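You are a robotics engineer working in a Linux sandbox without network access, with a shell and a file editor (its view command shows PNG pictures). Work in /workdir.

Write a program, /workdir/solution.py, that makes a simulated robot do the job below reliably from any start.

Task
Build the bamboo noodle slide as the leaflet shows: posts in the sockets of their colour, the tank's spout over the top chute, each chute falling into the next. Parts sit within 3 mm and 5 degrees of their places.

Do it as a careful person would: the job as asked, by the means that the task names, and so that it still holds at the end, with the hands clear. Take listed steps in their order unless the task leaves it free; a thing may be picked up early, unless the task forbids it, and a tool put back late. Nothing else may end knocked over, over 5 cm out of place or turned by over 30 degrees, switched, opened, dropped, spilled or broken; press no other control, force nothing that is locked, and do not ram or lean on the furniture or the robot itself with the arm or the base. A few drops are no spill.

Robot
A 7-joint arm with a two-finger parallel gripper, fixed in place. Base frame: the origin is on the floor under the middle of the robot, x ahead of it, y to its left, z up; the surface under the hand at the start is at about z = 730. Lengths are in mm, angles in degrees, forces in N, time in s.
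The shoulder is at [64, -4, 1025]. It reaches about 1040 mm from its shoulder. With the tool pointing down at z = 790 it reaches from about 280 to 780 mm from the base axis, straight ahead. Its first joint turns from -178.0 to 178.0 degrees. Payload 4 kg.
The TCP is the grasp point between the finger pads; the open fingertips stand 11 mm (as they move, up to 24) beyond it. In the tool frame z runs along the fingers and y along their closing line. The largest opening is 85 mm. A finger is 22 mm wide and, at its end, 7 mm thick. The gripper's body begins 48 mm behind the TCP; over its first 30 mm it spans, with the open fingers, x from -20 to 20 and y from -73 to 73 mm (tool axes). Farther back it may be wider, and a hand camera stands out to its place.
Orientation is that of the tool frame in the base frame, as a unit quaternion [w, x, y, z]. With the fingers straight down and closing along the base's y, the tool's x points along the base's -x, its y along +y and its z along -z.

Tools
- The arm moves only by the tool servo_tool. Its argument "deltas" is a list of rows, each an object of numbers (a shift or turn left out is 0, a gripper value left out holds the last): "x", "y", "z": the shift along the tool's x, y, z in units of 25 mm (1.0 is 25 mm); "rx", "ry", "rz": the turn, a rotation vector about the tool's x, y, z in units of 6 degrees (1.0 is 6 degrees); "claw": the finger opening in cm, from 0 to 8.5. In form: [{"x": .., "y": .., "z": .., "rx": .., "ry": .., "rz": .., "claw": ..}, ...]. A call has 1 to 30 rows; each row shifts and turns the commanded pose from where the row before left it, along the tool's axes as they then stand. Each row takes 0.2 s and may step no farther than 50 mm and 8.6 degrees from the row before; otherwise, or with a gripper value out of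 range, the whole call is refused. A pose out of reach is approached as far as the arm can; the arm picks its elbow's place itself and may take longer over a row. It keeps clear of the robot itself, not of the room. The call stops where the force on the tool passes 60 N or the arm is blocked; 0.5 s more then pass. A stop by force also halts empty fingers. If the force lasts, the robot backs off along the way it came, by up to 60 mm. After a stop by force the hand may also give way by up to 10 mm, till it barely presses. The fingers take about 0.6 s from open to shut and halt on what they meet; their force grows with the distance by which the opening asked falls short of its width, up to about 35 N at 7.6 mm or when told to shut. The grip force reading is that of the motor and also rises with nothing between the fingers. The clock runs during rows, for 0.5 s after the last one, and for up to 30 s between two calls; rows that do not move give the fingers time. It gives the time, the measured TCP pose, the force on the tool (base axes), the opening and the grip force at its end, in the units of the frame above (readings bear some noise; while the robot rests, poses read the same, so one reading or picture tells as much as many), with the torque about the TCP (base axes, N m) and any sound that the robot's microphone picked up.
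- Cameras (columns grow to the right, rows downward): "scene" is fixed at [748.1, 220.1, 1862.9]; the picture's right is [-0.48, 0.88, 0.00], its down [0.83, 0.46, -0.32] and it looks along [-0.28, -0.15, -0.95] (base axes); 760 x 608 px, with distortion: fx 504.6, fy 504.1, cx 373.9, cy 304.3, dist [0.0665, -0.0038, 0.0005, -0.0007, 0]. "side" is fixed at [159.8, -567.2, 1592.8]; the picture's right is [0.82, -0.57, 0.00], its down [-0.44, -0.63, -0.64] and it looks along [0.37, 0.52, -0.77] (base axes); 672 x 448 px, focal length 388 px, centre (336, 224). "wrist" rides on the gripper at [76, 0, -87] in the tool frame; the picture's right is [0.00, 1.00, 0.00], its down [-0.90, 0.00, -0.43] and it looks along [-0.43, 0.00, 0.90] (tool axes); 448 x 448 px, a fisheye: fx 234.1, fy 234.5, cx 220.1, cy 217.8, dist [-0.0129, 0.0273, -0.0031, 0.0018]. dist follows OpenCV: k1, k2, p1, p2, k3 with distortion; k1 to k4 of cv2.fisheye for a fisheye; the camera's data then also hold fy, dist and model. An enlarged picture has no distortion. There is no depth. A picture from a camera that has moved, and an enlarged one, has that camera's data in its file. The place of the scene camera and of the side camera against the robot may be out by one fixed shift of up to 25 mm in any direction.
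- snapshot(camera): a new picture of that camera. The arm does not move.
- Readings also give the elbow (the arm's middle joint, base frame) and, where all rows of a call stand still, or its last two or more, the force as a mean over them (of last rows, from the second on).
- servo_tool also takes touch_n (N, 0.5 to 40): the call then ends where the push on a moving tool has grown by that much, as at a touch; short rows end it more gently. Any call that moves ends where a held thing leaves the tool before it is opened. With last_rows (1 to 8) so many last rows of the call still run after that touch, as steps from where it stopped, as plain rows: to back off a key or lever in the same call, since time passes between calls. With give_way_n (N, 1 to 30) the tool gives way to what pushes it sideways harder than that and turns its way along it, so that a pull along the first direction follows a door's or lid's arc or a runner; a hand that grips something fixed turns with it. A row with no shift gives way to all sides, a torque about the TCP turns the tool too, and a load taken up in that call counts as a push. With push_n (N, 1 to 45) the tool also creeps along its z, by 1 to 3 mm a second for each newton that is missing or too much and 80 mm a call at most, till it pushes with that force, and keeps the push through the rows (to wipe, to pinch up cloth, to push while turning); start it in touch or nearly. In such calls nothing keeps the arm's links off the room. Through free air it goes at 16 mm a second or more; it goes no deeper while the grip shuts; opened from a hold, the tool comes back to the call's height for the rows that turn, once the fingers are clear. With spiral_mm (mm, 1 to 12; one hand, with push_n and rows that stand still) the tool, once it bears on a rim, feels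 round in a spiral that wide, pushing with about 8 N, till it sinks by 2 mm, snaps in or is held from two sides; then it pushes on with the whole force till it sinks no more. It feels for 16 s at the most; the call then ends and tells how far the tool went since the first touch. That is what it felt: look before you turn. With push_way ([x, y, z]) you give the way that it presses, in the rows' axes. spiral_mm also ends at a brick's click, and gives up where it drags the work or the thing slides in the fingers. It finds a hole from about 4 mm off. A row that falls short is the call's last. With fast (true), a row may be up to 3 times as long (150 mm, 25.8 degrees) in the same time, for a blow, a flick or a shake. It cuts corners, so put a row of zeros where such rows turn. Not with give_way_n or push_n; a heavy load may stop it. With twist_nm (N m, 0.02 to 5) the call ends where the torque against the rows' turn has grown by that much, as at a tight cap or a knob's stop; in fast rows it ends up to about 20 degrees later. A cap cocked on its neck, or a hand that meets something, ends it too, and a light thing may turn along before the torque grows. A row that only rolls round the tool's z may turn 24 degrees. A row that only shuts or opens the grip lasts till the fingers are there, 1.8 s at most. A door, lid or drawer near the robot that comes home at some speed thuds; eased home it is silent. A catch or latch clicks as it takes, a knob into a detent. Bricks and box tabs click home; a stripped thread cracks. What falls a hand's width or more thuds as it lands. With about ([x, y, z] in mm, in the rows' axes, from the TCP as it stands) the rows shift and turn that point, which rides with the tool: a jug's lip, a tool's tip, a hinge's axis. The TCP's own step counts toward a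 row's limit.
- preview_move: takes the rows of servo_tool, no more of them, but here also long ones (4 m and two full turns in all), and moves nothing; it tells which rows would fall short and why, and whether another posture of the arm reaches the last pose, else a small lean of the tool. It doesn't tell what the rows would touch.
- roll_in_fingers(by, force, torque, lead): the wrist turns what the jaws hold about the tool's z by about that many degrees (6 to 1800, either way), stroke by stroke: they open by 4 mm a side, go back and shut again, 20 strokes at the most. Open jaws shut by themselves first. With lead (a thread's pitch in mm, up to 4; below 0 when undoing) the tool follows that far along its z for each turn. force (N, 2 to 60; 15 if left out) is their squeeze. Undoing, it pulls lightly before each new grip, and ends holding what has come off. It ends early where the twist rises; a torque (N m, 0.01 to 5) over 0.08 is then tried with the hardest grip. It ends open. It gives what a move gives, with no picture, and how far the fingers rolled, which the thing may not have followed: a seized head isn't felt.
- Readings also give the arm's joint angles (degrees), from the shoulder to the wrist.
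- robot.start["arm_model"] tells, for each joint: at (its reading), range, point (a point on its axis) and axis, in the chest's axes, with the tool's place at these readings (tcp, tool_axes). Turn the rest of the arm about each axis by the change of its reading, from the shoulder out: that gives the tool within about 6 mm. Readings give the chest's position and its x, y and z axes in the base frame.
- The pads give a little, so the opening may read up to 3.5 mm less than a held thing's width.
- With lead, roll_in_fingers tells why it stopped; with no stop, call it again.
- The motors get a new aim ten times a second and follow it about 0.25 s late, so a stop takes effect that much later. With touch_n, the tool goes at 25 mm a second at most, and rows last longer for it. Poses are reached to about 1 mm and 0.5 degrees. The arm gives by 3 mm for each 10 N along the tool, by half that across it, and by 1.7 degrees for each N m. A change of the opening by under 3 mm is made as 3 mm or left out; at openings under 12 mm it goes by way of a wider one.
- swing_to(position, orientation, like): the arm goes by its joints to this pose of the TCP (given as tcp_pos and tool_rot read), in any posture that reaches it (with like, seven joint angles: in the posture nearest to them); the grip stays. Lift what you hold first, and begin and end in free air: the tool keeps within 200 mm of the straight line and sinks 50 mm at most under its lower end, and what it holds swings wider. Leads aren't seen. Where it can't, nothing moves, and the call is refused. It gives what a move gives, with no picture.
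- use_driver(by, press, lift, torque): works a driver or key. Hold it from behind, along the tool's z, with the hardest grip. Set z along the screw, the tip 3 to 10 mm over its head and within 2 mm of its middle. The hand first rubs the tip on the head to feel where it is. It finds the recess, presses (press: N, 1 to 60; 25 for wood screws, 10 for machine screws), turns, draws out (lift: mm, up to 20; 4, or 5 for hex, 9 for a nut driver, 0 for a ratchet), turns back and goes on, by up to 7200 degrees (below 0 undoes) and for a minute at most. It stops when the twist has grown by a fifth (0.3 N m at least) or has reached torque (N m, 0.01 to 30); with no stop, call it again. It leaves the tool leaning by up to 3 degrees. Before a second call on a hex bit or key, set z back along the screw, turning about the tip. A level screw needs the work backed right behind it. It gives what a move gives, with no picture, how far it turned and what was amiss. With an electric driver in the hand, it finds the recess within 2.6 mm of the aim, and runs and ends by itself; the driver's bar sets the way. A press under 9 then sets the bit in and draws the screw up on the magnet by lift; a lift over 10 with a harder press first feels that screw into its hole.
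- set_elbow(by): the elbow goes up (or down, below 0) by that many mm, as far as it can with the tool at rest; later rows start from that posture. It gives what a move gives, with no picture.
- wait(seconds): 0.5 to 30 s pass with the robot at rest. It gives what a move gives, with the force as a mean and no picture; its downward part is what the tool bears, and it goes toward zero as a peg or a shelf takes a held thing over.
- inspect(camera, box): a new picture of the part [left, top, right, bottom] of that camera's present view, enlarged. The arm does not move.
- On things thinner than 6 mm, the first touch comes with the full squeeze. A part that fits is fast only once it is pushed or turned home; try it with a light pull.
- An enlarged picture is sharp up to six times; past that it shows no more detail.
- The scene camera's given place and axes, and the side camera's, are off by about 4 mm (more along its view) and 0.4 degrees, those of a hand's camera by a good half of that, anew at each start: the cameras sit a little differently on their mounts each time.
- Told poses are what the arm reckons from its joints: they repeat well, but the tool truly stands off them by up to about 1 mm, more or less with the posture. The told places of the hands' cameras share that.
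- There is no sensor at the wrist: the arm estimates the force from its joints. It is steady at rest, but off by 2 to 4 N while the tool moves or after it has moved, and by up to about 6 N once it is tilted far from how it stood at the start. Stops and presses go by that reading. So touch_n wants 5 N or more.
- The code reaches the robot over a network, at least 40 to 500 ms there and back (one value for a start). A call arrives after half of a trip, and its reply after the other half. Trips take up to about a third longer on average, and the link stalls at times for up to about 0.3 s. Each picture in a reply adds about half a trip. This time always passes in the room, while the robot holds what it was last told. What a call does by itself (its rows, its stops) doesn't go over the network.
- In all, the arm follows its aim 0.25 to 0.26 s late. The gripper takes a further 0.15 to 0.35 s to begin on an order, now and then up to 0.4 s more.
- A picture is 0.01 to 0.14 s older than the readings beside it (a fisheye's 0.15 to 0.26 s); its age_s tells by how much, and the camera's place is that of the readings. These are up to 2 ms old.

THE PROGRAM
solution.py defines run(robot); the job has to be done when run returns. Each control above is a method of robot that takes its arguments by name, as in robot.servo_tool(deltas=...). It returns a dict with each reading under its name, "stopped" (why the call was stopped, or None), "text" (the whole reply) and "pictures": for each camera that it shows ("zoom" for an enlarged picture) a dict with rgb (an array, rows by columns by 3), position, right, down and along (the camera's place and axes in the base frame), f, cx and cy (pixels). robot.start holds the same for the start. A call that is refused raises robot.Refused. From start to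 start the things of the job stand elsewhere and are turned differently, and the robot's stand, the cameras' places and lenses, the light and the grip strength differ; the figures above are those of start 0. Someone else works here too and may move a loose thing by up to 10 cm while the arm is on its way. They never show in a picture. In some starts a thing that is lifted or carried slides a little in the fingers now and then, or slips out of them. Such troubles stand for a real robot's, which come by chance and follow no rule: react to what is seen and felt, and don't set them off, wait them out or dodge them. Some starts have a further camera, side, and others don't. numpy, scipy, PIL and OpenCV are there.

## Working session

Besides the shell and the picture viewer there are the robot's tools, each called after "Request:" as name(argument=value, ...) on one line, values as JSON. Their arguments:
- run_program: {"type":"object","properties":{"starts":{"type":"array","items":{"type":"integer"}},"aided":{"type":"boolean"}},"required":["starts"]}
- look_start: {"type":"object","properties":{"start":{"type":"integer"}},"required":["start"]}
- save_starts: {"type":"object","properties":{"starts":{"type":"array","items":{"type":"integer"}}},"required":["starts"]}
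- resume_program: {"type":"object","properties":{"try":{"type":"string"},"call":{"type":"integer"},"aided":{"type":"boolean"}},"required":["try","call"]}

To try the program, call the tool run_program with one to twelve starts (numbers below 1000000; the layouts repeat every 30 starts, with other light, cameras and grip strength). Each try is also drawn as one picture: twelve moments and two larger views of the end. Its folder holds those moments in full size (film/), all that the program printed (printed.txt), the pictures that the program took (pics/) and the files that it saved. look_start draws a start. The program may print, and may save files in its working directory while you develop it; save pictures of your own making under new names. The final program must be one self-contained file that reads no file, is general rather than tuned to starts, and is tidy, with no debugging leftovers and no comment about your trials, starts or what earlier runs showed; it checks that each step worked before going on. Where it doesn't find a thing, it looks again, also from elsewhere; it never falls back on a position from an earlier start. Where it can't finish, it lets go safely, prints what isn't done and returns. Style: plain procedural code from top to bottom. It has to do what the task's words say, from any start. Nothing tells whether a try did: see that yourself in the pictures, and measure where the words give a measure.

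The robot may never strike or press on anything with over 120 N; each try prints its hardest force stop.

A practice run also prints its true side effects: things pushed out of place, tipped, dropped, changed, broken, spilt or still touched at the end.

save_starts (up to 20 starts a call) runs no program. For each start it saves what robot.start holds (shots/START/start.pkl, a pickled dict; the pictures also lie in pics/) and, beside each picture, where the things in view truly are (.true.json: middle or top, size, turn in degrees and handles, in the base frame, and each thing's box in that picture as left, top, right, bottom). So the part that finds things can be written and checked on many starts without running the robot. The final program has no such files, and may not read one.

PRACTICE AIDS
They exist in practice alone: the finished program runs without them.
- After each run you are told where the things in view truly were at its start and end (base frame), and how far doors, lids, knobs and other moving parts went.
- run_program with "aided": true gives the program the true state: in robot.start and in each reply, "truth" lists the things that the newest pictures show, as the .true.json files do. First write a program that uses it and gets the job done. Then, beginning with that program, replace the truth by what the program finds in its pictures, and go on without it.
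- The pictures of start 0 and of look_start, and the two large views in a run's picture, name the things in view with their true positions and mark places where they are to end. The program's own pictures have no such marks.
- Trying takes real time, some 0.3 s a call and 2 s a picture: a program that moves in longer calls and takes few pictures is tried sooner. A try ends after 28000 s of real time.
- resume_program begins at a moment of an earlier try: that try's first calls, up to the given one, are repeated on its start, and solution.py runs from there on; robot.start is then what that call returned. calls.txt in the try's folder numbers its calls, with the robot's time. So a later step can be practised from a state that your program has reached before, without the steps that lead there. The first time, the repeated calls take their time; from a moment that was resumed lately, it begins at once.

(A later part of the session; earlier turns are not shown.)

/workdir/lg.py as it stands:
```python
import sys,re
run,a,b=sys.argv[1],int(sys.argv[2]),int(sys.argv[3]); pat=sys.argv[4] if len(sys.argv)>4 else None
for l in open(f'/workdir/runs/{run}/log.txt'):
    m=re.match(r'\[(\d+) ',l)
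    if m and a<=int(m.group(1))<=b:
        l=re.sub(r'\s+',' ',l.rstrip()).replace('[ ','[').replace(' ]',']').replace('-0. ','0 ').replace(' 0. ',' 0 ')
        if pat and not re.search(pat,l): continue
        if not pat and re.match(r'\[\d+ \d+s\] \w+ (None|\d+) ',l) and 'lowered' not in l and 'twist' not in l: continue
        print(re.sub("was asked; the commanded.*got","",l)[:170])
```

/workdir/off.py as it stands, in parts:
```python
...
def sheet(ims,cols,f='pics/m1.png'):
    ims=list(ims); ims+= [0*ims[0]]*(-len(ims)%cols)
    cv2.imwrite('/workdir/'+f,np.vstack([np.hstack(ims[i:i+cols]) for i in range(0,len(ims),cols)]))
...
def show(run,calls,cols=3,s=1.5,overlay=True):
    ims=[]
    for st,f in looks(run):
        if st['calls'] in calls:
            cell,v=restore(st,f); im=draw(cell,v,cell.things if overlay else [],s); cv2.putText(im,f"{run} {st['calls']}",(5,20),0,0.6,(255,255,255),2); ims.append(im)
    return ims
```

```bash
cd /workdir; python lg.py 016_start0 505 562 | grep -v 'fit board\|stop\|SPIRAL' | cut -c1-130 | head -42; echo; python lg.py 016_start0 716 900 'blue|slip|OFFSET|PRINT|SOUND|lowered|ASIDE|stop|gripped' | cut -c1-140 | head -70
```

```text
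[506 792s] fit chute 0.92 n282 d [-0.17 0.03 0 0. 0 -0.09] at [592.96 389.97 730.]
[506 792s] fit chute 0.79 n328 d [-0.43 -0.19 0 0 0 -0.05] at [767.83 372.87 730.]
[506 792s] fit blue 0.78 n195 d [-0.01 -0.55 0 0 0 0.] at [621.54 524.54 730.]
[509 795s] fit chute 0.89 n258 d [-0.54 -0.21 0 0 0 -0.] at [592.6 389.73 730.]
[513 802s] gripped 45.5 off [-0.57 -0.11 0.3 0 0 0.08] j3 1.4
[516 804s] fits chute 0.66 n174 d [-0.43 0.17 0.6 0.64 0 -0.22] at [592.27 390.32 765.72]
[516 804s] slip [0.55 0.43 -0.92 0 -0.64 0.22] 45.5
[521 816s] fit lid 0.82 n132 d [0.15 -0.21 0 0 0 0.] at [342.41 -296.7 730.]
[526 820s] fits chute 0.66 n352 d [6.27 -0.31 -14.62 0.51 13.25 -0.42] at [404.63 -129.91 878.01]
[526 820s] slip [9.99 0.04 13.94 0.03 -13.9 0.37] 45.5
[526 820s] OFFSET 0.9992082853256854 -2.2916332172790006
[526 820s] fit yellow 0.47 n263 d [-0.37 -0.54 0.05 0.02 -0.03 -0.] at [501.33 -75.32 749.74]
[526 820s] fit yellow 0.54 n274 d [0.27 -0.46 0.02 -0.04 0.11 0.] at [401.92 -71.3 749.72]
[531 824s] fits chute 0.65 n362 d [-0.59 -0.18 0.01 0.04 0.02 -0.25] at [404.61 -131.21 892.1]
[531 824s] slip [9.43 0.21 13.79 0.01 -13.92 0.26] 45.5
[531 824s] OFFSET 2.4996303045199078 0.04299233333645479
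[531 824s] fit yellow 0.62 n240 d [-0.27 -0.65 -0.03 -0.01 -0.08 -0.] at [500.95 -75.02 749.8]
[531 824s] fit yellow 0.39 n259 d [0.05 -0.26 0.03 -0.01 0.02 0.] at [401.25 -70.64 749.88]
[537 851s] lowered 12.54 off [3.13 0.42 -12.14 -0.18 0.45 0.15] force [1.7 -0.2 5.9] j3 -4.9
[543 856s] fits chute 0.65 n359 d [0.05 0.08 0.09 0.08 0.29 -0.28] at [403.63 -129.68 888.]
[543 856s] slip [9.57 -0.07 13.73 0.04 -14.21 0.28] 45.5
[543 856s] OFFSET 1.5565959265144769 -1.9562742960941182
[543 856s] fit yellow 0.62 n232 d [-0.13 -0.38 -0.04 -0.03 -0.08 -0.] at [501.31 -74.59 749.86]
[543 856s] fit yellow 0.39 n253 d [-0.36 -0.1 0.06 -0.01 0.02 -0.] at [401.07 -70.41 749.96]
[549 882s] lowered 12.43 off [3.79 0.76 -11.86 0 0.62 -1.02] force [2. 0.7 6.4] j3 -5.0
[555 887s] fits chute 0.65 n363 d [0.78 -0.16 0.41 0.06 0.49 -0.2] at [401.88 -129.67 888.17]
[555 887s] slip [10.55 0.12 13.54 0.01 -14.7 0.21] 45.5
[555 887s] OFFSET 2.4445981484195105 0.5233926754778879
[555 887s] fit yellow 0.61 n245 d [-0.17 -0.28 -0.04 0 -0.08 -0.] at [501.21 -74.56 749.79]
[555 887s] fit yellow 0.38 n249 d [-0.4 -0.23 0.03 -0.02 0.02 -0.] at [400.96 -70.59 749.86]
[561 912s] lowered 12.55 off [3.65 1.09 -12.02 0.08 0.36 0.05] force [0.9 0.7 7.4] j3 -4.5
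[562 914s] PRINT Looking again, since the chute doesn't go in.
[562 914s] PUT ASIDE

[716 1138s] ==== STEP 11 blue real 1172
[716 1138s] take blue [390.32 323.31 730.] cost 0.6 tilt 0 joints [44. 32. 99. 0 49. -0.] goal [531.63 84.59 750.]
[721 1143s] fit blue 0.63 n185 d [0.04 -0.39 0 0 0 -0.] at [390.37 322.92 730.]
[724 1146s] fit blue 0.74 n179 d [0.12 0.47 0 0 0 -0.] at [390.44 323.78 730.]
[728 1152s] gripped 29.5 off [-0.43 0.53 0.5 0.19 -0.17 0.04] j3 -1.9
[731 1155s] fits blue 0.20 n170 d [3.43 3.26 -3.54 2.04 -2.12 -0.02] at [397.23 330.17 761.96]
[731 1155s] slip [0.43 0 -0.5 0 0.17 0.] 29.5
[740 1167s] fits blue 0.31 n65 d [-23.59 -12.38 -7.8 -14.86 28.21 0.05] at [458.05 -21.36 807.08]
[740 1167s] slip [2.62 -0.04 15.54 -0.01 -31.71 -0.02] 29.5
[740 1167s] OFFSET 1.6265007714806945 -1.8985508263864586
[749 1179s] fits blue 0.40 n124 d [25.64 23.82 1.21 20.81 -22.68 0.07] at [595.06 60.89 815.48]
[749 1179s] slip [5.21 -0.21 24.86 0.06 -0.93 -0.03] 29.5
[749 1179s] OFFSET -2.4167548056508887 -0.6397626195420729
[758 1191s] fits blue 0.53 n191 d [-2.75 -0.8 -7.08 0.54 -0.61 0.02] at [518.39 10.53 795.89]
[758 1191s] slip [1.51 -0.4 31.87 0.2 -0.13 -0.02] 29.5
[758 1191s] OFFSET -0.765965554399744 2.3797682175945396
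[767 1201s] fits blue 0.48 n209 d [-0.13 -0.61 -9.49 -0.25 0.28 -0.01] at [528.18 23.03 792.55]
[767 1201s] slip [1.66 0.32 41.36 -0.27 -0.4 0.01] 19.5
[767 1201s] OFFSET -2.2092151226173242 1.1702002144927683
[767 1201s] PRINT Looking again, since the blue doesn't go in.
[767 1201s] PUT ASIDE
[775 1213s] fits blue 0.64 n166 d [0.05 -0.02 -0.72 -0.01 -0.11 0.01] at [430.05 286.28 764.23]
[775 1213s] slip [1.6 -0.03 42.09 -0.09 -0.33 -0.01] 19.5
[780 1221s] lowered -0.78 off [0.78 0.41 0.78 0.35 0.1 0.22] force [1.9 -0.7 5.2] j3 -2.8
[815 1265s] fit blue 0.69 n638 d [0.19 0.06 0 0. 0 -0.] at [420.19 360.06 730.]
[815 1265s] fit blue 0.72 n294 d [0.09 -0.06 0 0. 0 0.] at [621.69 525.05 730.]
[815 1265s] blue None 0.69 [420.19 360.06 730.] -135 1.0
[815 1265s] blue None 0.72 [621.69 525.05 730.] 0 1.0
[815 1265s] ==== STEP 11 blue real 1299
[815 1265s] take blue [420.19 360.06 730.] cost 0.6 tilt 0 joints [45. 37. 89. 0 54. 0.] goal [531.44 84.63 750.]
[820 1277s] fit blue 0.58 n187 d [0.11 -1.11 0 0 0 0.] at [420.3 358.95 730.]
[823 1280s] fit blue 0.73 n179 d [0.17 0.37 0 0 0 -0.] at [420.37 360.43 730.]
[827 1287s] gripped 29.5 off [0.28 -0.38 0.3 -0.09 0.21 0.48] j3 -1.9
[830 1289s] fits blue 0.21 n168 d [5.36 5.14 -14.65 2.24 -2.3 0.] at [428.86 368.02 751.07]
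[830 1289s] slip [-0.28 0 -0.3 0 -0.21 -0.] 24.8
[839 1301s] fits blue 0.16 n157 d [4.26 3.94 -0.48 2.87 -3.1 0.03] at [549.32 17.64 807.15]
[839 1301s] slip [-0.28 0 -0.3 0 -0.21 -0.] 19.5
[839 1301s] OFFSET 2.4605669207322043 0.4422786775308499
[843 1309s] stop servo_tool stopped in row 5: the force on the tool changed [0.7, -0.2, 1.1] [537.6, 86.5, 918.9]
[845 1327s] lowered 34.74 off [5.68 -0.65 -34.72 -0.81 0.94 -3.42] force [2.5 0.7 8.] j3 -3.6
[851 1332s] fits blue 0.24 n53 d [-16.26 -15.28 -6.34 -20.5 22.05 0.67] at [490.84 -29.98 802.31]
[851 1332s] slip [-0.28 0 -0.3 0 -0.21 0.] 20.0
[851 1332s] OFFSET 1.7764063242029735 1.7590851518137718
[855 1340s] stop servo_tool stopped in row 5: the force on the tool changed [1.6, 0.7, -0.7] [535.7, 88.5, 920.0]
[857 1358s] lowered 35.08 off [8.12 0.68 -35.05 0.05 0.91 0.53] force [0.7 2.6 7.2] j3 -3.7
[863 1363s] fits blue 0.28 n56 d [-15.71 -14.31 -7.82 -19.88 21.65 -0.34] at [494.33 -34.14 801.23]
[863 1363s] slip [5.21 -0.18 14.69 0 -29.6 -0.01] 20.0
[863 1363s] OFFSET -1.2004669947927662 -2.1929156377784405
[873 1376s] fits blue 0.32 n38 d [-38.96 -35.93 13.76 -34.37 37.23 -0.04] at [456.23 -66.73 844.8]
[873 1376s] slip [-7.2 -0.02 14.63 0 -80.27 -0.01] 19.5
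[873 1376s] OFFSET -1.5090600033853434 -1.9931728239624948
[873 1376s] PRINT Looking again, since the blue doesn't go in.
[873 1376s] PUT ASIDE
[883 1398s] fits blue 0.15 n78 d [-2.04 1.15 -2.07 0.04 0.07 -0.] at [348.4 332.02 762.74]
[883 1398s] slip [-7.2 0 14.63 0 -80.27 -0.] 19.5
[888 1407s] lowered -4.07 off [-3.99 0.24 0.86 0.17 0.11 0.18] force [1.7 3. -2.7] j3 4.3
[889 1408s] SOUND heard: thud
```

```bash
cd /workdir; awk '($1>=726&&$1<=776)||($1>=825&&$1<=840)' runs/016_start0/trace.txt | sed 's/\] \[[^]]*\]/]/; s/\[[^]]*\] *\(\[[0-9, ]*\]\)\?$//' | cut -c1-80 | paste - - | column -t | cut -c1-150; python - <<'P'
from off import *
sheet(show('016_start0',[731,738,747,756,765,830],s=1,overlay=False),3)
P
```

```text
bash: column: command not found
```

View /workdir/pics/m1.png

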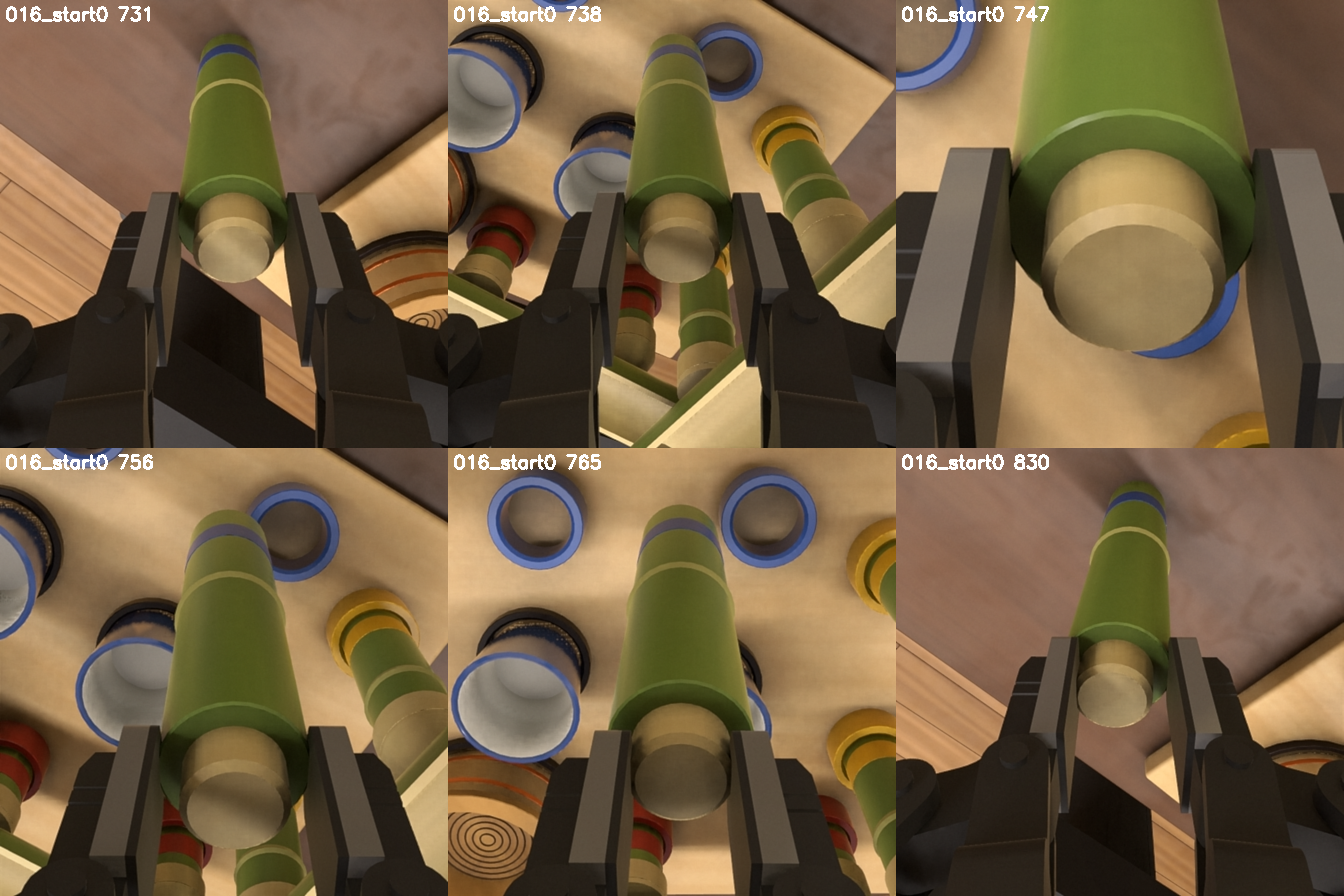

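```bash
cd /workdir; ls; ls src; wc -l src/*; cat mk.sh; cat src/a_head.py src/b_models.py
```

```text
ba.py
ba2.py
base.py
lg.py
m2.py
m3.py
m4.py
m5.py
m6.py
m7.py
meas.py
mk.sh
mock.py
mont.py
off.py
pics
runs
shots
solution.py
src
src_014
start0
sub.py
t_crop.py
t_fit.py
t_flag.py
t_kin.py
t_leaf.py
t_leaf2.py
t_mask.py
t_mos.py
t_plan.py
t_search.py
t_w.py
a_head.py
b_models.py
c_arm.py
d_vision.py
dev_exp.py
dev_hooks.py
dev_survey.py
e_search.py
f_plan.py
g_look.py
h_task.py
   64 src/a_head.py
  208 src/b_models.py
  109 src/c_arm.py
  160 src/d_vision.py
   30 src/dev_exp.py
   82 src/dev_hooks.py
   21 src/dev_survey.py
  113 src/e_search.py
  245 src/f_plan.py
  191 src/g_look.py
  223 src/h_task.py
 1446 total
#!/bin/bash
cd /workdir
python - "$@" <<'P'
import glob,sys
s=''.join(open(f).read() for f in sorted(glob.glob('src/[a-z]_*.py')))
s=s.rstrip('\n')+'\n'
for f in sys.argv[1:]: s+=open(f'src/dev_{f}.py').read()
open('solution.py','w').write(s)
compile(s,'solution.py','exec')
P
"""Build the bamboo noodle slide.

Every part has a coloured surface model. The models are fitted to edges in the hand camera's
pictures, on the table, in the fingers and in place; they also serve to plan clear grasps and paths.
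Lengths are in mm, angles in degrees, and poses are 4 x 4 matrices in the base frame.
"""
from functools import lru_cache
from itertools import product
from types import SimpleNamespace

import cv2
import numpy as np
from numpy.linalg import inv, norm
from scipy.spatial import ConvexHull, cKDTree
from scipy.spatial.transform import Rotation

TABLE = 730.0


# ---------------------------------------------------------------- poses

def shift(x=0.0, y=0.0, z=0.0):
    pose = np.eye(4)
    pose[:3, 3] = x, y, z
    return pose


def turn(axis, degrees):
    i, j = {"x": (1, 2), "y": (2, 0), "z": (0, 1)}[axis]
    cos, sin = np.cos(np.radians(degrees)), np.sin(np.radians(degrees))
    pose = np.eye(4)
    pose[i, i], pose[i, j], pose[j, i], pose[j, j] = cos, -sin, sin, cos
    return pose


def from_vector(vector):
    """The pose of a shift and a rotation vector."""
    pose = shift(*vector[:3])
    pose[:3, :3] = cv2.Rodrigues(np.radians(np.asarray(vector[3:], float)))[0]
    return pose


def to_vector(pose):
    return np.r_[pose[:3, 3], Rotation.from_matrix(pose[:3, :3]).as_rotvec(degrees=True)]


def apply(pose, points):
    return points @ pose[:3, :3].T + pose[:3, 3]


def apart(first, second):
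    """The distance and the angle between two poses."""
    vector = to_vector(inv(first) @ second)
    return norm(vector[:3]), norm(vector[3:])


def unit(vectors):
    return vectors / (norm(vectors, axis=-1, keepdims=True) + 1e-9)


def angle(sine, cosine):
    return np.degrees(np.arctan2(sine, cosine))


# ---------------------------------------------------------------- models of the parts and the hand

COLOURS = {
    "table": (110, 80, 68), "wood": (238, 198, 132), "pale": (245, 220, 155), "green": (112, 142, 58),
    "red": (205, 70, 58), "yellow": (235, 178, 48), "blue": (72, 95, 170), "white": (232, 222, 202),
    "black": (52, 44, 42), "orange": (220, 155, 80), "lining": (190, 165, 105), "china": (190, 180, 165),
    "wicker": (150, 100, 35), "staves": (205, 155, 95),
}
# The posts by their colour: the height of the shoulder under the peg, and the sockets on the board.
POSTS = {"red": (45, [(102, -80), (2, -80)]), "yellow": (95, [(125, 75), (125, -25)]),
         "blue": (145, [(-35, 98), (65, 98)]), "white": (200, [(-127, 98)])}
CUP_RINGS, TUB_RING, FLAG_SOCKET = [(-45, 25), (40, 12)], (-79, -75), (-130, 15)
BOARD_TOP, PEG = 20, 12
CHUTE_RIM = shift(z=45.6) @ turn("y", 6)


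def lathe(profile, pose=np.eye(4), sectors=28, arc=360):
    """Faces turned from (radius, height, colour up to the next point), listed up the outside."""
    around = np.radians(np.linspace(0, arc, sectors + 1))
    rings = [apply(pose, np.c_[r * np.cos(around), r * np.sin(around), np.full(sectors + 1, z)])
             for r, z, *_ in profile]
    return [(np.array([low[k], low[k + 1], high[k + 1], high[k]]), point[2])
            for point, low, high in zip(profile, rings, rings[1:]) for k in range(sectors)]


def block(low, high, colour, pose=np.eye(4)):
    corners = apply(pose, np.array([[x, y, z] for x in (low[0], high[0]) for y in (low[1], high[1])
                                    for z in (low[2], high[2])], float))
    sides = [0, 1, 3, 2], [4, 6, 7, 5], [0, 4, 5, 1], [2, 3, 7, 6], [0, 2, 6, 4], [1, 5, 7, 3]
    return [(corners[side], colour) for side in sides]


def rod(radius, length, colour, pose):
    return lathe([(0, 0, colour), (radius, 0, colour), (radius, length, colour), (0, length)], pose, 16)


def board_faces():
    faces = block((-164.1, -134, 0), (164.1, 134, BOARD_TOP), "wood")
    for colour, (_, sockets) in POSTS.items():
        wall = [(20.4, 0, colour), (20.4, 17.2, colour), (16.9, 17.2, colour), (15.4, 15.7, colour), (15.4, 0)]
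        for socket in sockets:
            faces += lathe(wall, shift(*socket, BOARD_TOP))
    for ring, radius in zip([*CUP_RINGS, TUB_RING], (25.7, 25.7, 52.6)):
        bead = [(radius + out, z, "black") for out, z in ((2.3, 0), (2.3, 3.3), (1, 4.7), (-1, 4.7), (-2.3, 3.3), (-2.3, 0))]
        faces += lathe(bead, shift(*ring, BOARD_TOP), 36)
    return faces + lathe([(11.8, 0, "black"), (11.8, 23.5, "black"), (6.7, 23.5, "black"), (6.7, 0)], shift(*FLAG_SOCKET, BOARD_TOP))


def post_faces(colour):
    shoulder = POSTS[colour][0]
    profile = [(0, 0, "green"), (15, 0, "green"), (15, 21, colour), (15, 35, "green")]
    for node in range(75, shoulder - 10, 75):
        profile += [(15, node - 1.2, "pale"), (16, node, "pale"), (15, node + 1.2, "green")]
    return lathe(profile + [(15, shoulder, "green"), (10, shoulder, "pale"), (10, shoulder + PEG - 1.2, "pale"),
                            (8.8, shoulder + PEG, "pale"), (0, shoulder + PEG)])


def chute_faces():
    """The open end lies toward +x, and the feet stand on z = 0."""
    along = CHUTE_RIM @ turn("y", 90) @ turn("z", -90)
    pipe = [(19.5, -100, "pale"), (23.2, -100, "green"), (23.2, 0, "green"), (23.2, 100, "pale"), (19.5, 100, "lining"),
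            (19.5, 0, "lining"), (19.5, -100)]
    end_wall = [(0, -99.5, "pale"), (19.5, -99.5, "pale"), (19.5, -95, "lining"), (0, -95)]
    faces = lathe(pipe, along, 14, 180) + lathe(end_wall, along, 14, 180)
    for low, high in ((-100, 19.5), (100, 23.2)), ((-100, -23.2), (100, -19.5)), ((-99.5, -19.5), (-95, 19.5)):
        faces += block((*low, -0.1), (*high, 0), "pale", CHUTE_RIM)[-1:]
    for x, height in (-50, 32), (50, 22):
        faces += lathe([(0, 0, "lining"), (17, 0, "lining"), (17, height)], shift(x), 20)
    return faces


def faces_of(kind):
    """The faces of a kind of thing, upright, with the middle of its underside at the origin."""
    if kind in POSTS:
        return post_faces(kind)
    if kind == "board":
        return board_faces()
    if kind == "chute":
        return chute_faces()
    if kind == "cup":
        return lathe([(0, 0, "blue"), (21.3, 0, "blue"), (27.8, 48, "blue"), (25, 48, "china"), (20, 5, "china"), (0, 5)])
    if kind == "tub":
        return lathe([(0, 0, "staves"), (49.7, 0, "staves"), (49.7, 41.5, "wood"), (45.3, 41.5, "staves"),
                      (45.3, 5, "staves"), (0, 5)], sectors=36)
    if kind == "sieve":
        return lathe([(0, 0, "orange"), (30, 0, "orange"), (44, 28, "orange"), (52, 28, "orange"), (52, 32, "orange"),
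                      (42, 32, "wicker"), (28, 2.5, "wicker"), (0, 2.5)], sectors=36)
    if kind == "tank":
        return lathe([(0, 0, "green"), (27, 0, "green"), (27, 14.3, "pale"), (27.7, 15.5, "pale"), (27, 16.7, "green"),
                      (27, 60, "green"), (23, 60, "lining"), (23, 20, "lining"), (0, 20)]
                     ) + rod(5, 36, "pale", shift(25, 0, 27) @ turn("y", 93))
    if kind == "lid":
        return lathe([(0, 0, "wood"), (22.4, 0, "wood"), (22.4, 7, "wood"), (27.9, 7, "wood"), (27.9, 12, "wood"),
                      (8.6, 12, "black"), (8.6, 28, "black"), (0, 28)])
    if kind == "flag":
        return rod(6, 160, "pale", np.eye(4)) + block((5, -1, 54), (40.3, 1, 155), "red")
    sheet = block((0, -210, 0), (1, 210, 312), "white", turn("y", 28.5))
    return sheet + block((2, -210, 0), (185, 210, 1), "china")  # the leaflet, leaning back over its foot


def features(rgb):
    """Brightness and two hues on a log scale, so that steps in them don't depend on the light."""
    mix = np.array([[0.2, 0.2, 0.2], [1, -1, 0], [0.4, 0.4, -0.8]], np.float32)
    return np.log(np.asarray(rgb, np.float32) + 12) @ mix.T


def surface(faces):
    quads = np.array([quad for quad, _ in faces])
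    normals = unit(np.cross(quads[:, 2] - quads[:, 0], quads[:, 3] - quads[:, 1]))
    return SimpleNamespace(quads=quads, normals=normals, colours=np.array([COLOURS[name] for _, name in faces], float))


@lru_cache(None)
def model(kind):
    """A surface with points along its edges, for the pictures, and points all over it, for clearance."""
    shape = surface(faces_of(kind))
    edges, cloud = {}, []
    for face, quad in enumerate(shape.quads):
        for ends in zip(quad.round(3), np.roll(quad, -1, 0).round(3)):
            edges.setdefault(tuple(sorted(map(tuple, ends))), []).append(face)
        a, b, c, d = quad
        across = np.linspace(0, 1, 2 + int(max(norm(b - a), norm(c - d)) / 9))[:, None, None]
        up = np.linspace(0, 1, 2 + int(norm(d - a) / 9))[:, None]
        cloud.append(((a + across * (b - a)) * (1 - up) + (d + across * (c - d)) * up).reshape(-1, 3))
    samples = []
    for ends, (first, *others) in edges.items():
        start, run = np.array(ends[0]), np.subtract(ends[1], ends[0])
        second = others[0] if others else first
        crisp = (not others or shape.normals[first] @ shape.normals[second] < 0.85
                 or (shape.colours[first] != shape.colours[second]).any())
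        count = int(np.ceil(norm(run) / 6))
        samples += [(start + run * (k + 0.5) / count, unit(run), (first, second), crisp) for k in range(count)]
    shape.points, shape.tangents, shape.sides, shape.crisp = map(np.array, zip(*samples))
    cloud = np.vstack(cloud)
    shape.cloud = cloud[np.unique((cloud / 3).round(), axis=0, return_index=True)[1]]
    shape.tree = cKDTree(shape.cloud)
    shape.low, shape.high = cloud.min(0), cloud.max(0)
    shape.middle, shape.radius = (shape.low + shape.high) / 2, norm(shape.high - shape.low) / 2
    return shape


def fingertip(gap):
    """How far the fingertips stand beyond the TCP."""
    return np.sqrt(57.5 ** 2 - (gap / 2 - 5.5) ** 2) - 33


def finger_faces(gap, tool):
    """The fingers and their links, as far as they hide things from the hand camera."""
    side, tip = gap / 2, fingertip(gap)
    faces = block((-20, -40, -95), (20, 40, -55), "black", tool)
    for half in tool, tool @ turn("z", 180):
        inner = half @ shift(0, 12.7, -78) @ turn("x", -angle(side - 5.5, tip + 33))
        outer = half @ shift(0, side + 22, tip - 53) @ turn("x", 45 - side * 0.85)
        faces += block((-11, side + 0.8, tip - 38), (11, side + 9, tip), "black", half)
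        faces += block((-8, side + 7, tip - 45), (8, side + 16, tip - 4), "black", half)
        faces += block((-19.5, -6, 0), (19.5, 9, 63), "black", inner) + block((-14, -8, -70), (14, 8, 8), "black", outer)
    return faces


def hand_boxes(gap):
    """The low and high corners of boxes round the hand, in the tool frame."""
    side, tip = gap / 2, fingertip(gap)
    finger = [((-11, side, tip - 38), (11, side + 7.5, tip)), ((-11, side + 7, tip - 38), (11, side + 13, tip - 6)),
              ((-14, side, tip - 45), (14, side + 20, tip - 30)), ((-19.5, side, tip - 62), (19.5, side + 31, tip - 42))]
    finger += [((x0, -y1, z0), (x1, -y0, z1)) for (x0, y0, z0), (x1, y1, z1) in finger]
    links = 63 + gap / 8.5
    return np.array(finger + [
        ((-19.5, -links, -95), (19.5, links, -48)), ((-32, -43, -110), (32, 43, -78)),
        ((-40, -28, -310), (40, 28, -95)), ((-28, -40, -310), (28, 40, -95)), ((-55, -18, -122), (-30, 18, -85)),
        ((30, -17, -125), (102, 17, -76)), ((30, -46, -170), (82, 46, -138))])


# ---------------------------------------------------------------- the leaflet

def leaflet_steps():
    """The parts in the leaflet's order: kind, pose on the board, and the numbers of the steps they rest on."""
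    listed = []

    def add(kind, pose, on=()):
        listed.append(SimpleNamespace(kind=kind, pose=shift(z=BOARD_TOP) @ pose, on=on))
        return len(listed) - 1

    for ring in CUP_RINGS:
        add("cup", shift(*ring))
    add("sieve", shift(*TUB_RING, 14), [add("tub", shift(*TUB_RING))])
    for colour in "red", "yellow", "blue":
        if colour == "blue":
            tank_post = add("white", shift(*POSTS["white"][1][0]))
        height, (high, low) = POSTS[colour][0], np.array(POSTS[colour][1])
        posts = [add(colour, shift(*socket)) for socket in (high, low)]
        add("chute", shift(*(high + low) / 2, height) @ turn("z", angle(*(low - high)[::-1])), posts)
    tank = shift(*POSTS["white"][1][0], POSTS["white"][0])
    add("lid", tank @ shift(z=53), [add("tank", tank, [tank_post])])
    add("flag", shift(*FLAG_SOCKET) @ turn("z", -90))
    return listed


STEPS = leaflet_steps()


def placed(cell, number):
    return next((part for part in cell.things if part.step == number), None)


def open_steps(cell):
    return [number for number in range(len(STEPS)) if not placed(cell, number)]
```

```bash
cd /workdir; cat src/c_arm.py src/d_vision.py
```

```text
# ---------------------------------------------------------------- the arm

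SHOULDER = np.array([60.0, 0.0, 1024.8])
UPPER_ARM, FOREARM, HAND = 420.7, 314.3, 309.4
# Joints 1, 2 and 4 to 7; joint 3 stays at zero, with the elbow up.
JOINT_LOW = np.array([-120, -60, 14, -150, 12, -170])
JOINT_HIGH = np.array([120, 110, 141, 150, 113, 170])
DOWN = turn("y", 180)
CAMERA = shift(76, 0, -87) @ turn("y", -25.47) @ turn("z", 90)


def tool_at(joints):
    j1, j2, j4, j5, j6, j7 = joints
    return (shift(*SHOULDER) @ turn("z", j1) @ turn("y", j2) @ shift(z=UPPER_ARM) @ turn("y", j4)
            @ shift(z=FOREARM) @ turn("z", -j5) @ turn("y", j6) @ turn("z", 180 - j7) @ shift(z=HAND))


def joints_at(tool):
    """The joint angles for a tool pose, with the arm stretched where it is out of reach."""
    wrist = tool[:3, 3] - HAND * tool[:3, 2] - SHOULDER
    bend = np.arccos(np.clip((wrist @ wrist - UPPER_ARM ** 2 - FOREARM ** 2) / (2 * UPPER_ARM * FOREARM), -1, 1))
    j1, j4 = angle(wrist[1], wrist[0]), np.degrees(bend)
    j2 = angle(norm(wrist[:2]), wrist[2]) - angle(FOREARM * np.sin(bend), UPPER_ARM + FOREARM * np.cos(bend))
    rest = (turn("z", j1) @ turn("y", j2 + j4)).T[:3, :3] @ tool[:3, :3]
    return np.array([j1, j2, j4, angle(-rest[1, 2], rest[0, 2]), angle(norm(rest[:2, 2]), rest[2, 2]),
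                     angle(rest[2, 1], rest[2, 0])])


def joint_room(tool):
    """Degrees left to the nearest joint limit; below zero where the pose can't be had."""
    joints = joints_at(tool)
    return min((joints - JOINT_LOW).min(), (JOINT_HIGH - joints).min())


def note(cell, reply):
    """Keep the readings of a reply."""
    w, x, y, z = reply["tool_rot"]
    cell.tool = shift(*reply["tcp_pos"])
    cell.tool[:3, :3] = Rotation.from_quat([x, y, z, w]).as_matrix()
    cell.gap = reply["finger_gap"]
    cell.force = np.array(reply["force"], float)
    cell.elbow_turn = reply["joint angles"][2]
    return reply


def pause(cell, seconds=0.5):
    """Let the arm come to rest, and go on from where it stands."""
    note(cell, cell.robot.wait(seconds=seconds))
    cell.aim = cell.tool


def set_gap(cell, gap):
    note(cell, cell.robot.servo_tool(deltas=[{"claw": float(np.clip(gap, 0, 85)) / 10}]))


def straight(start, end):
    """A leg of a path: the tool pose as a function of the share done."""
    vector = to_vector(inv(start) @ end)
    return lambda share: start @ from_vector(share * vector)


def by_joints(start, end):
    first, last = joints_at(start), joints_at(end)
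    return lambda share: tool_at(first + share * (last - first))


def steps(leg, step):
    """Poses along a leg, at most a step apart, with half steps at the ends."""
    shares = np.linspace(0, 1, 13)
    poses = [leg(share) for share in shares]
    spans = [apart(a, b) for a, b in zip(poses, poses[1:])]
    done = np.cumsum([0] + [max(length / step, degrees / 7.5, 1e-6) for length, degrees in spans])
    marks = np.cumsum([0.5] + [1] * int(done[-1]) + [0.5])
    return [leg(share) for share in np.interp(marks / marks[-1] * done[-1], done, shares)]


def follow(cell, poses, **options):
    """Send the tool through the poses. Tells whether it got to the last without a stop."""
    for first in range(0, len(poses), 30):
        rows = []
        for pose in poses[first:first + 30]:
            row = to_vector(inv(cell.aim) @ pose) / [25, 25, 25, 6, 6, 6]
            rows.append(dict(zip(("x", "y", "z", "rx", "ry", "rz"), row.tolist())))
            cell.aim = pose
        if note(cell, cell.robot.servo_tool(deltas=rows, **options))["stopped"]:
            cell.aim = cell.tool
            return False
    return True


def move(cell, pose, step=40, **options):
    return follow(cell, steps(straight(cell.aim, pose), step), **options)


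def swing(cell, pose):
    """Go to a pose by the joints, which also brings the elbow upright. Tells whether it got there without a stop."""
    x, y, z, w = Rotation.from_matrix(pose[:3, :3]).as_quat().tolist()
    like = np.insert(joints_at(pose), 2, 0).tolist()
    stopped = note(cell, cell.robot.swing_to(position=pose[:3, 3].tolist(), orientation=[w, x, y, z], like=like))["stopped"]
    cell.aim = cell.tool if stopped else pose
    return not stopped


def looking_down(azimuth, radius, height):
    """The tool pose that holds the camera at this place round the shoulder, looking straight down."""
    camera = shift(*SHOULDER[:2], TABLE + height) @ turn("z", azimuth) @ shift(radius) @ turn("x", 180) @ turn("z", 90)
    return camera @ inv(CAMERA)


# ---------------------------------------------------------------- fitting the models to pictures

ON_TABLE = np.array([20, 20, 0.01, 0.001, 0.001, 20])  # how freely a thing at rest may shift and turn
STEP = 1.5  # px to either side of an edge at which its colours are read


def thing(kind, pose):
    return SimpleNamespace(kind=kind, pose=pose, step=None, score=0.0, edges=0)


def middle(part):
    return apply(part.pose, model(part.kind).middle)


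def as_view(picture, tool, gap):
    told = shift(*picture["position"])
    left, _, right = np.linalg.svd(np.c_[picture["right"], picture["down"], picture["along"]])
    told[:3, :3] = left @ right
    return SimpleNamespace(image=features(cv2.GaussianBlur(picture["rgb"].astype(np.float32), (0, 0), 0.6)),
                           told=told, f=picture["f"], centre=np.array([picture["cx"], picture["cy"]]) - 0.5,
                           fingers=surface(finger_faces(gap, tool)))


def project(view, local):
    return local[..., :2] / np.maximum(local[..., 2:], 1) * view.f + view.centre


def in_picture(view, pixels, margin=0):
    return ((pixels > margin) & (pixels < np.array(view.image.shape[1::-1]) - 1 - margin)).all(-1)


def sample(image, pixels):
    return cv2.remap(image, pixels.astype(np.float32), None, cv2.INTER_LINEAR, borderMode=cv2.BORDER_REPLICATE)


def cast(view, eye, shapes, pixels):
    """What the pixels should show, given (surface, pose) pairs: depth, colour and the pair's number."""
    low, high = pixels.min(0), pixels.max(0)
    found = []
    for number, (shape, pose) in enumerate(shapes):
        local = inv(eye) @ pose
        quads, normals = apply(local, shape.quads), shape.normals @ local[:3, :3].T
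        offsets, flat = (quads[:, 0] * normals).sum(1), project(view, quads)
        keep = (offsets < 0) & (quads[..., 2].min(1) > 5) & (flat.min(1) < high).all(1) & (flat.max(1) > low).all(1)
        light = 0.7 + 0.3 * shape.normals[keep] @ pose[2, :3]
        found.append((flat[keep], normals[keep], offsets[keep], shape.colours[keep] * light[:, None],
                      np.full(keep.sum(), number)))
    flat, normals, offsets, colours, numbers = map(np.concatenate, zip(*found))
    (left, top), (right, bottom), (u, v) = flat.min(1).T, flat.max(1).T, pixels.T[..., None]
    ray, face = np.nonzero((u >= left) & (u <= right) & (v >= top) & (v <= bottom))
    corners = flat[face] - pixels[ray, None]
    after = np.roll(corners, -1, 1)
    inside = (corners[..., 0] * after[..., 1] - corners[..., 1] * after[..., 0] < 1e-6).all(1)
    ray, face = ray[inside], face[inside]
    reach = offsets[face] / (((pixels[ray] - view.centre) / view.f * normals[face, :2]).sum(1) + normals[face, 2])
    order = np.argsort(-reach)
    ray, face = ray[order], face[order]
    depth, colour, number = np.full(len(pixels), 1e4), np.tile(COLOURS["table"], (len(pixels), 1)), np.full(len(pixels), -1)
    depth[ray], colour[ray], number[ray] = reach[order], colours[face], numbers[face]
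    return depth, colour, number


def outline(cell, part, view):
    """The part's edges that the view should show: points, normals in the picture and colour steps."""
    shape, eye = model(part.kind), view.told @ cell.mount
    local = inv(eye) @ part.pose
    points, normals = apply(local, shape.points), shape.normals @ local[:3, :3].T
    facing = (normals[shape.sides] * points[:, None]).sum(2) < 0
    keep = facing.any(1) & (shape.crisp | ~facing.all(1)) & (points[:, 2] > 20) & in_picture(view, project(view, points), 4)
    if keep.sum() < 4:
        return None
    points, pixels = points[keep], project(view, points[keep])
    run = unit(project(view, points + 0.1 * shape.tangents[keep] @ local[:3, :3].T) - pixels)
    across = np.c_[run[:, 1], -run[:, 0]]
    shapes, way = [(view.fingers, np.eye(4)), (shape, part.pose)], unit(middle(part) - eye[:3, 3])
    for other in cell.things:
        offset = middle(other) - eye[:3, 3]
        if other is not part and norm(np.cross(offset, way)) < model(other.kind).radius + 1.5 * shape.radius:
            shapes.append((model(other.kind), other.pose))
    depth, colour, number = cast(view, eye, shapes, np.vstack([pixels + STEP * across, pixels - STEP * across, pixels]))
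    depth, colour, number = depth.reshape(3, -1), features(colour).reshape(3, -1, 3), number.reshape(3, -1)
    change = colour[0] - colour[1]
    keep = (depth[2] > points[:, 2] - 2) & (number != 0).all(0) & (number[:2] == 1).any(0) & (norm(change, axis=1) > 0.1)
    if keep.sum() < 4:
        return None
    return SimpleNamespace(points=apply(eye, points[keep]), pixels=pixels[keep], across=across[keep], change=change[keep])


def match(view, edges, reach):
    """Look across each edge for its colour step: how many px off it lies, and how like it is."""
    offsets = np.arange(-np.ceil(reach) - STEP - 0.5, np.ceil(reach) + STEP + 0.6, 0.5)
    colours = sample(view.image, edges.pixels[:, None] + offsets[:, None] * edges.across[:, None])
    lag = int(4 * STEP)
    change, offsets = colours[:, lag:] - colours[:, :-lag], offsets[:-lag] + STEP
    size = norm(edges.change, axis=1)[:, None]
    response = (change * edges.change[:, None]).sum(2) / size
    likeness = np.clip(response / (0.4 * size + 0.04), 0, 1) * np.clip(2.5 * response / (norm(change, axis=2) + 1e-6) - 1, 0, 1)
    before, here, after = response[:, :-2], response[:, 1:-1], response[:, 2:]
    likeness = likeness[:, 1:-1] * (here >= before) * (here > after)
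    peak = offsets[1:-1] + 0.25 * np.clip((before - after) / np.minimum(before - 2 * here + after, -1e-6), -1, 1)
    best = np.arange(len(size)), np.argmax(likeness * (1 + here / size).clip(1, 2) * np.exp(-0.5 * (peak / reach) ** 2), 1)
    return peak[best], likeness[best]


def sensitivity(view, eye, points, across, frame):
    """How many px each edge point moves across its edge for shifts and turns in the frame."""
    local = apply(inv(eye), points)
    slope = np.c_[across, -(across * local[:, :2]).sum(1) / local[:, 2]] * view.f / local[:, 2:]
    slope = slope @ eye[:3, :3].T @ frame[:3, :3]
    return np.c_[slope, np.radians(np.cross(apply(inv(frame), points), slope))]


def fit(cell, part, views, spread=ON_TABLE, frame=None, doubt=6.0, mount_spread=np.full(6, 1e-4)):
    """Move the part's model onto its edges in the views, from up to about doubt mm off.

    The spreads say how freely the part, in the frame, and the camera on its mount may shift and
    turn. The part's score becomes the share of its edges that are found where they should be.
    """
    if frame is None:
        frame = shift(*middle(part))
    stiffness, total = 1 / np.r_[spread, mount_spread] ** 2, np.zeros(12)
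    for narrowing in (1, 0.6, 0.3, 0.1, 0):
        seen = []
        for view in views:
            edges, eye = outline(cell, part, view), view.told @ cell.mount
            if edges:
                scale = view.f / norm(edges.points - eye[:3, 3], axis=1).mean()
                reach = np.hypot(1.5, 0.5 * scale) + narrowing * doubt * scale
                slopes = [sensitivity(view, eye, edges.points, edges.across, axes) for axes in (frame, eye)]
                seen.append((*match(view, edges, reach), np.c_[slopes[0], -slopes[1]], np.full(len(edges.points), reach)))
        if not seen:
            part.score = part.edges = 0
            return 0
        offsets, likeness, slopes, reach = map(np.concatenate, zip(*seen))
        change = np.zeros(12)
        for softness in (0.8, 0.6, 0.4, 0.3, 0.3, 0.3):
            weights = likeness / (1 + ((offsets - slopes @ change) / (softness * reach)) ** 2) / reach ** 2
            change = np.linalg.solve(slopes.T * weights @ slopes + np.diag(stiffness),
                                     slopes.T * weights @ offsets - stiffness * total)
        total += change
        part.pose = frame @ from_vector(change[:6]) @ inv(frame) @ part.pose
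        cell.mount = cell.mount @ from_vector(change[6:])
    part.edges = len(offsets)
    part.score = (likeness * np.exp(-0.5 * ((offsets - slopes @ change) / (0.87 * reach)) ** 2)).sum() / (part.edges + 10)
    return part.score


def fit_from(cell, part, views, starts, spread, frame):
    """Fit from each of several poses. The first is the likeliest, so another has to beat it clearly."""
    best = (-1,)
    for number, part.pose in enumerate(starts):
        for doubt in 8, 2:
            fit(cell, part, views, spread, frame, doubt)
        best = max(best, (part.score - 0.1 * (number > 0), part.pose, part.score, part.edges), key=lambda option: option[0])
        if best[0] > 0.5:
            break
    _, part.pose, part.score, part.edges = best
    return part.score
```

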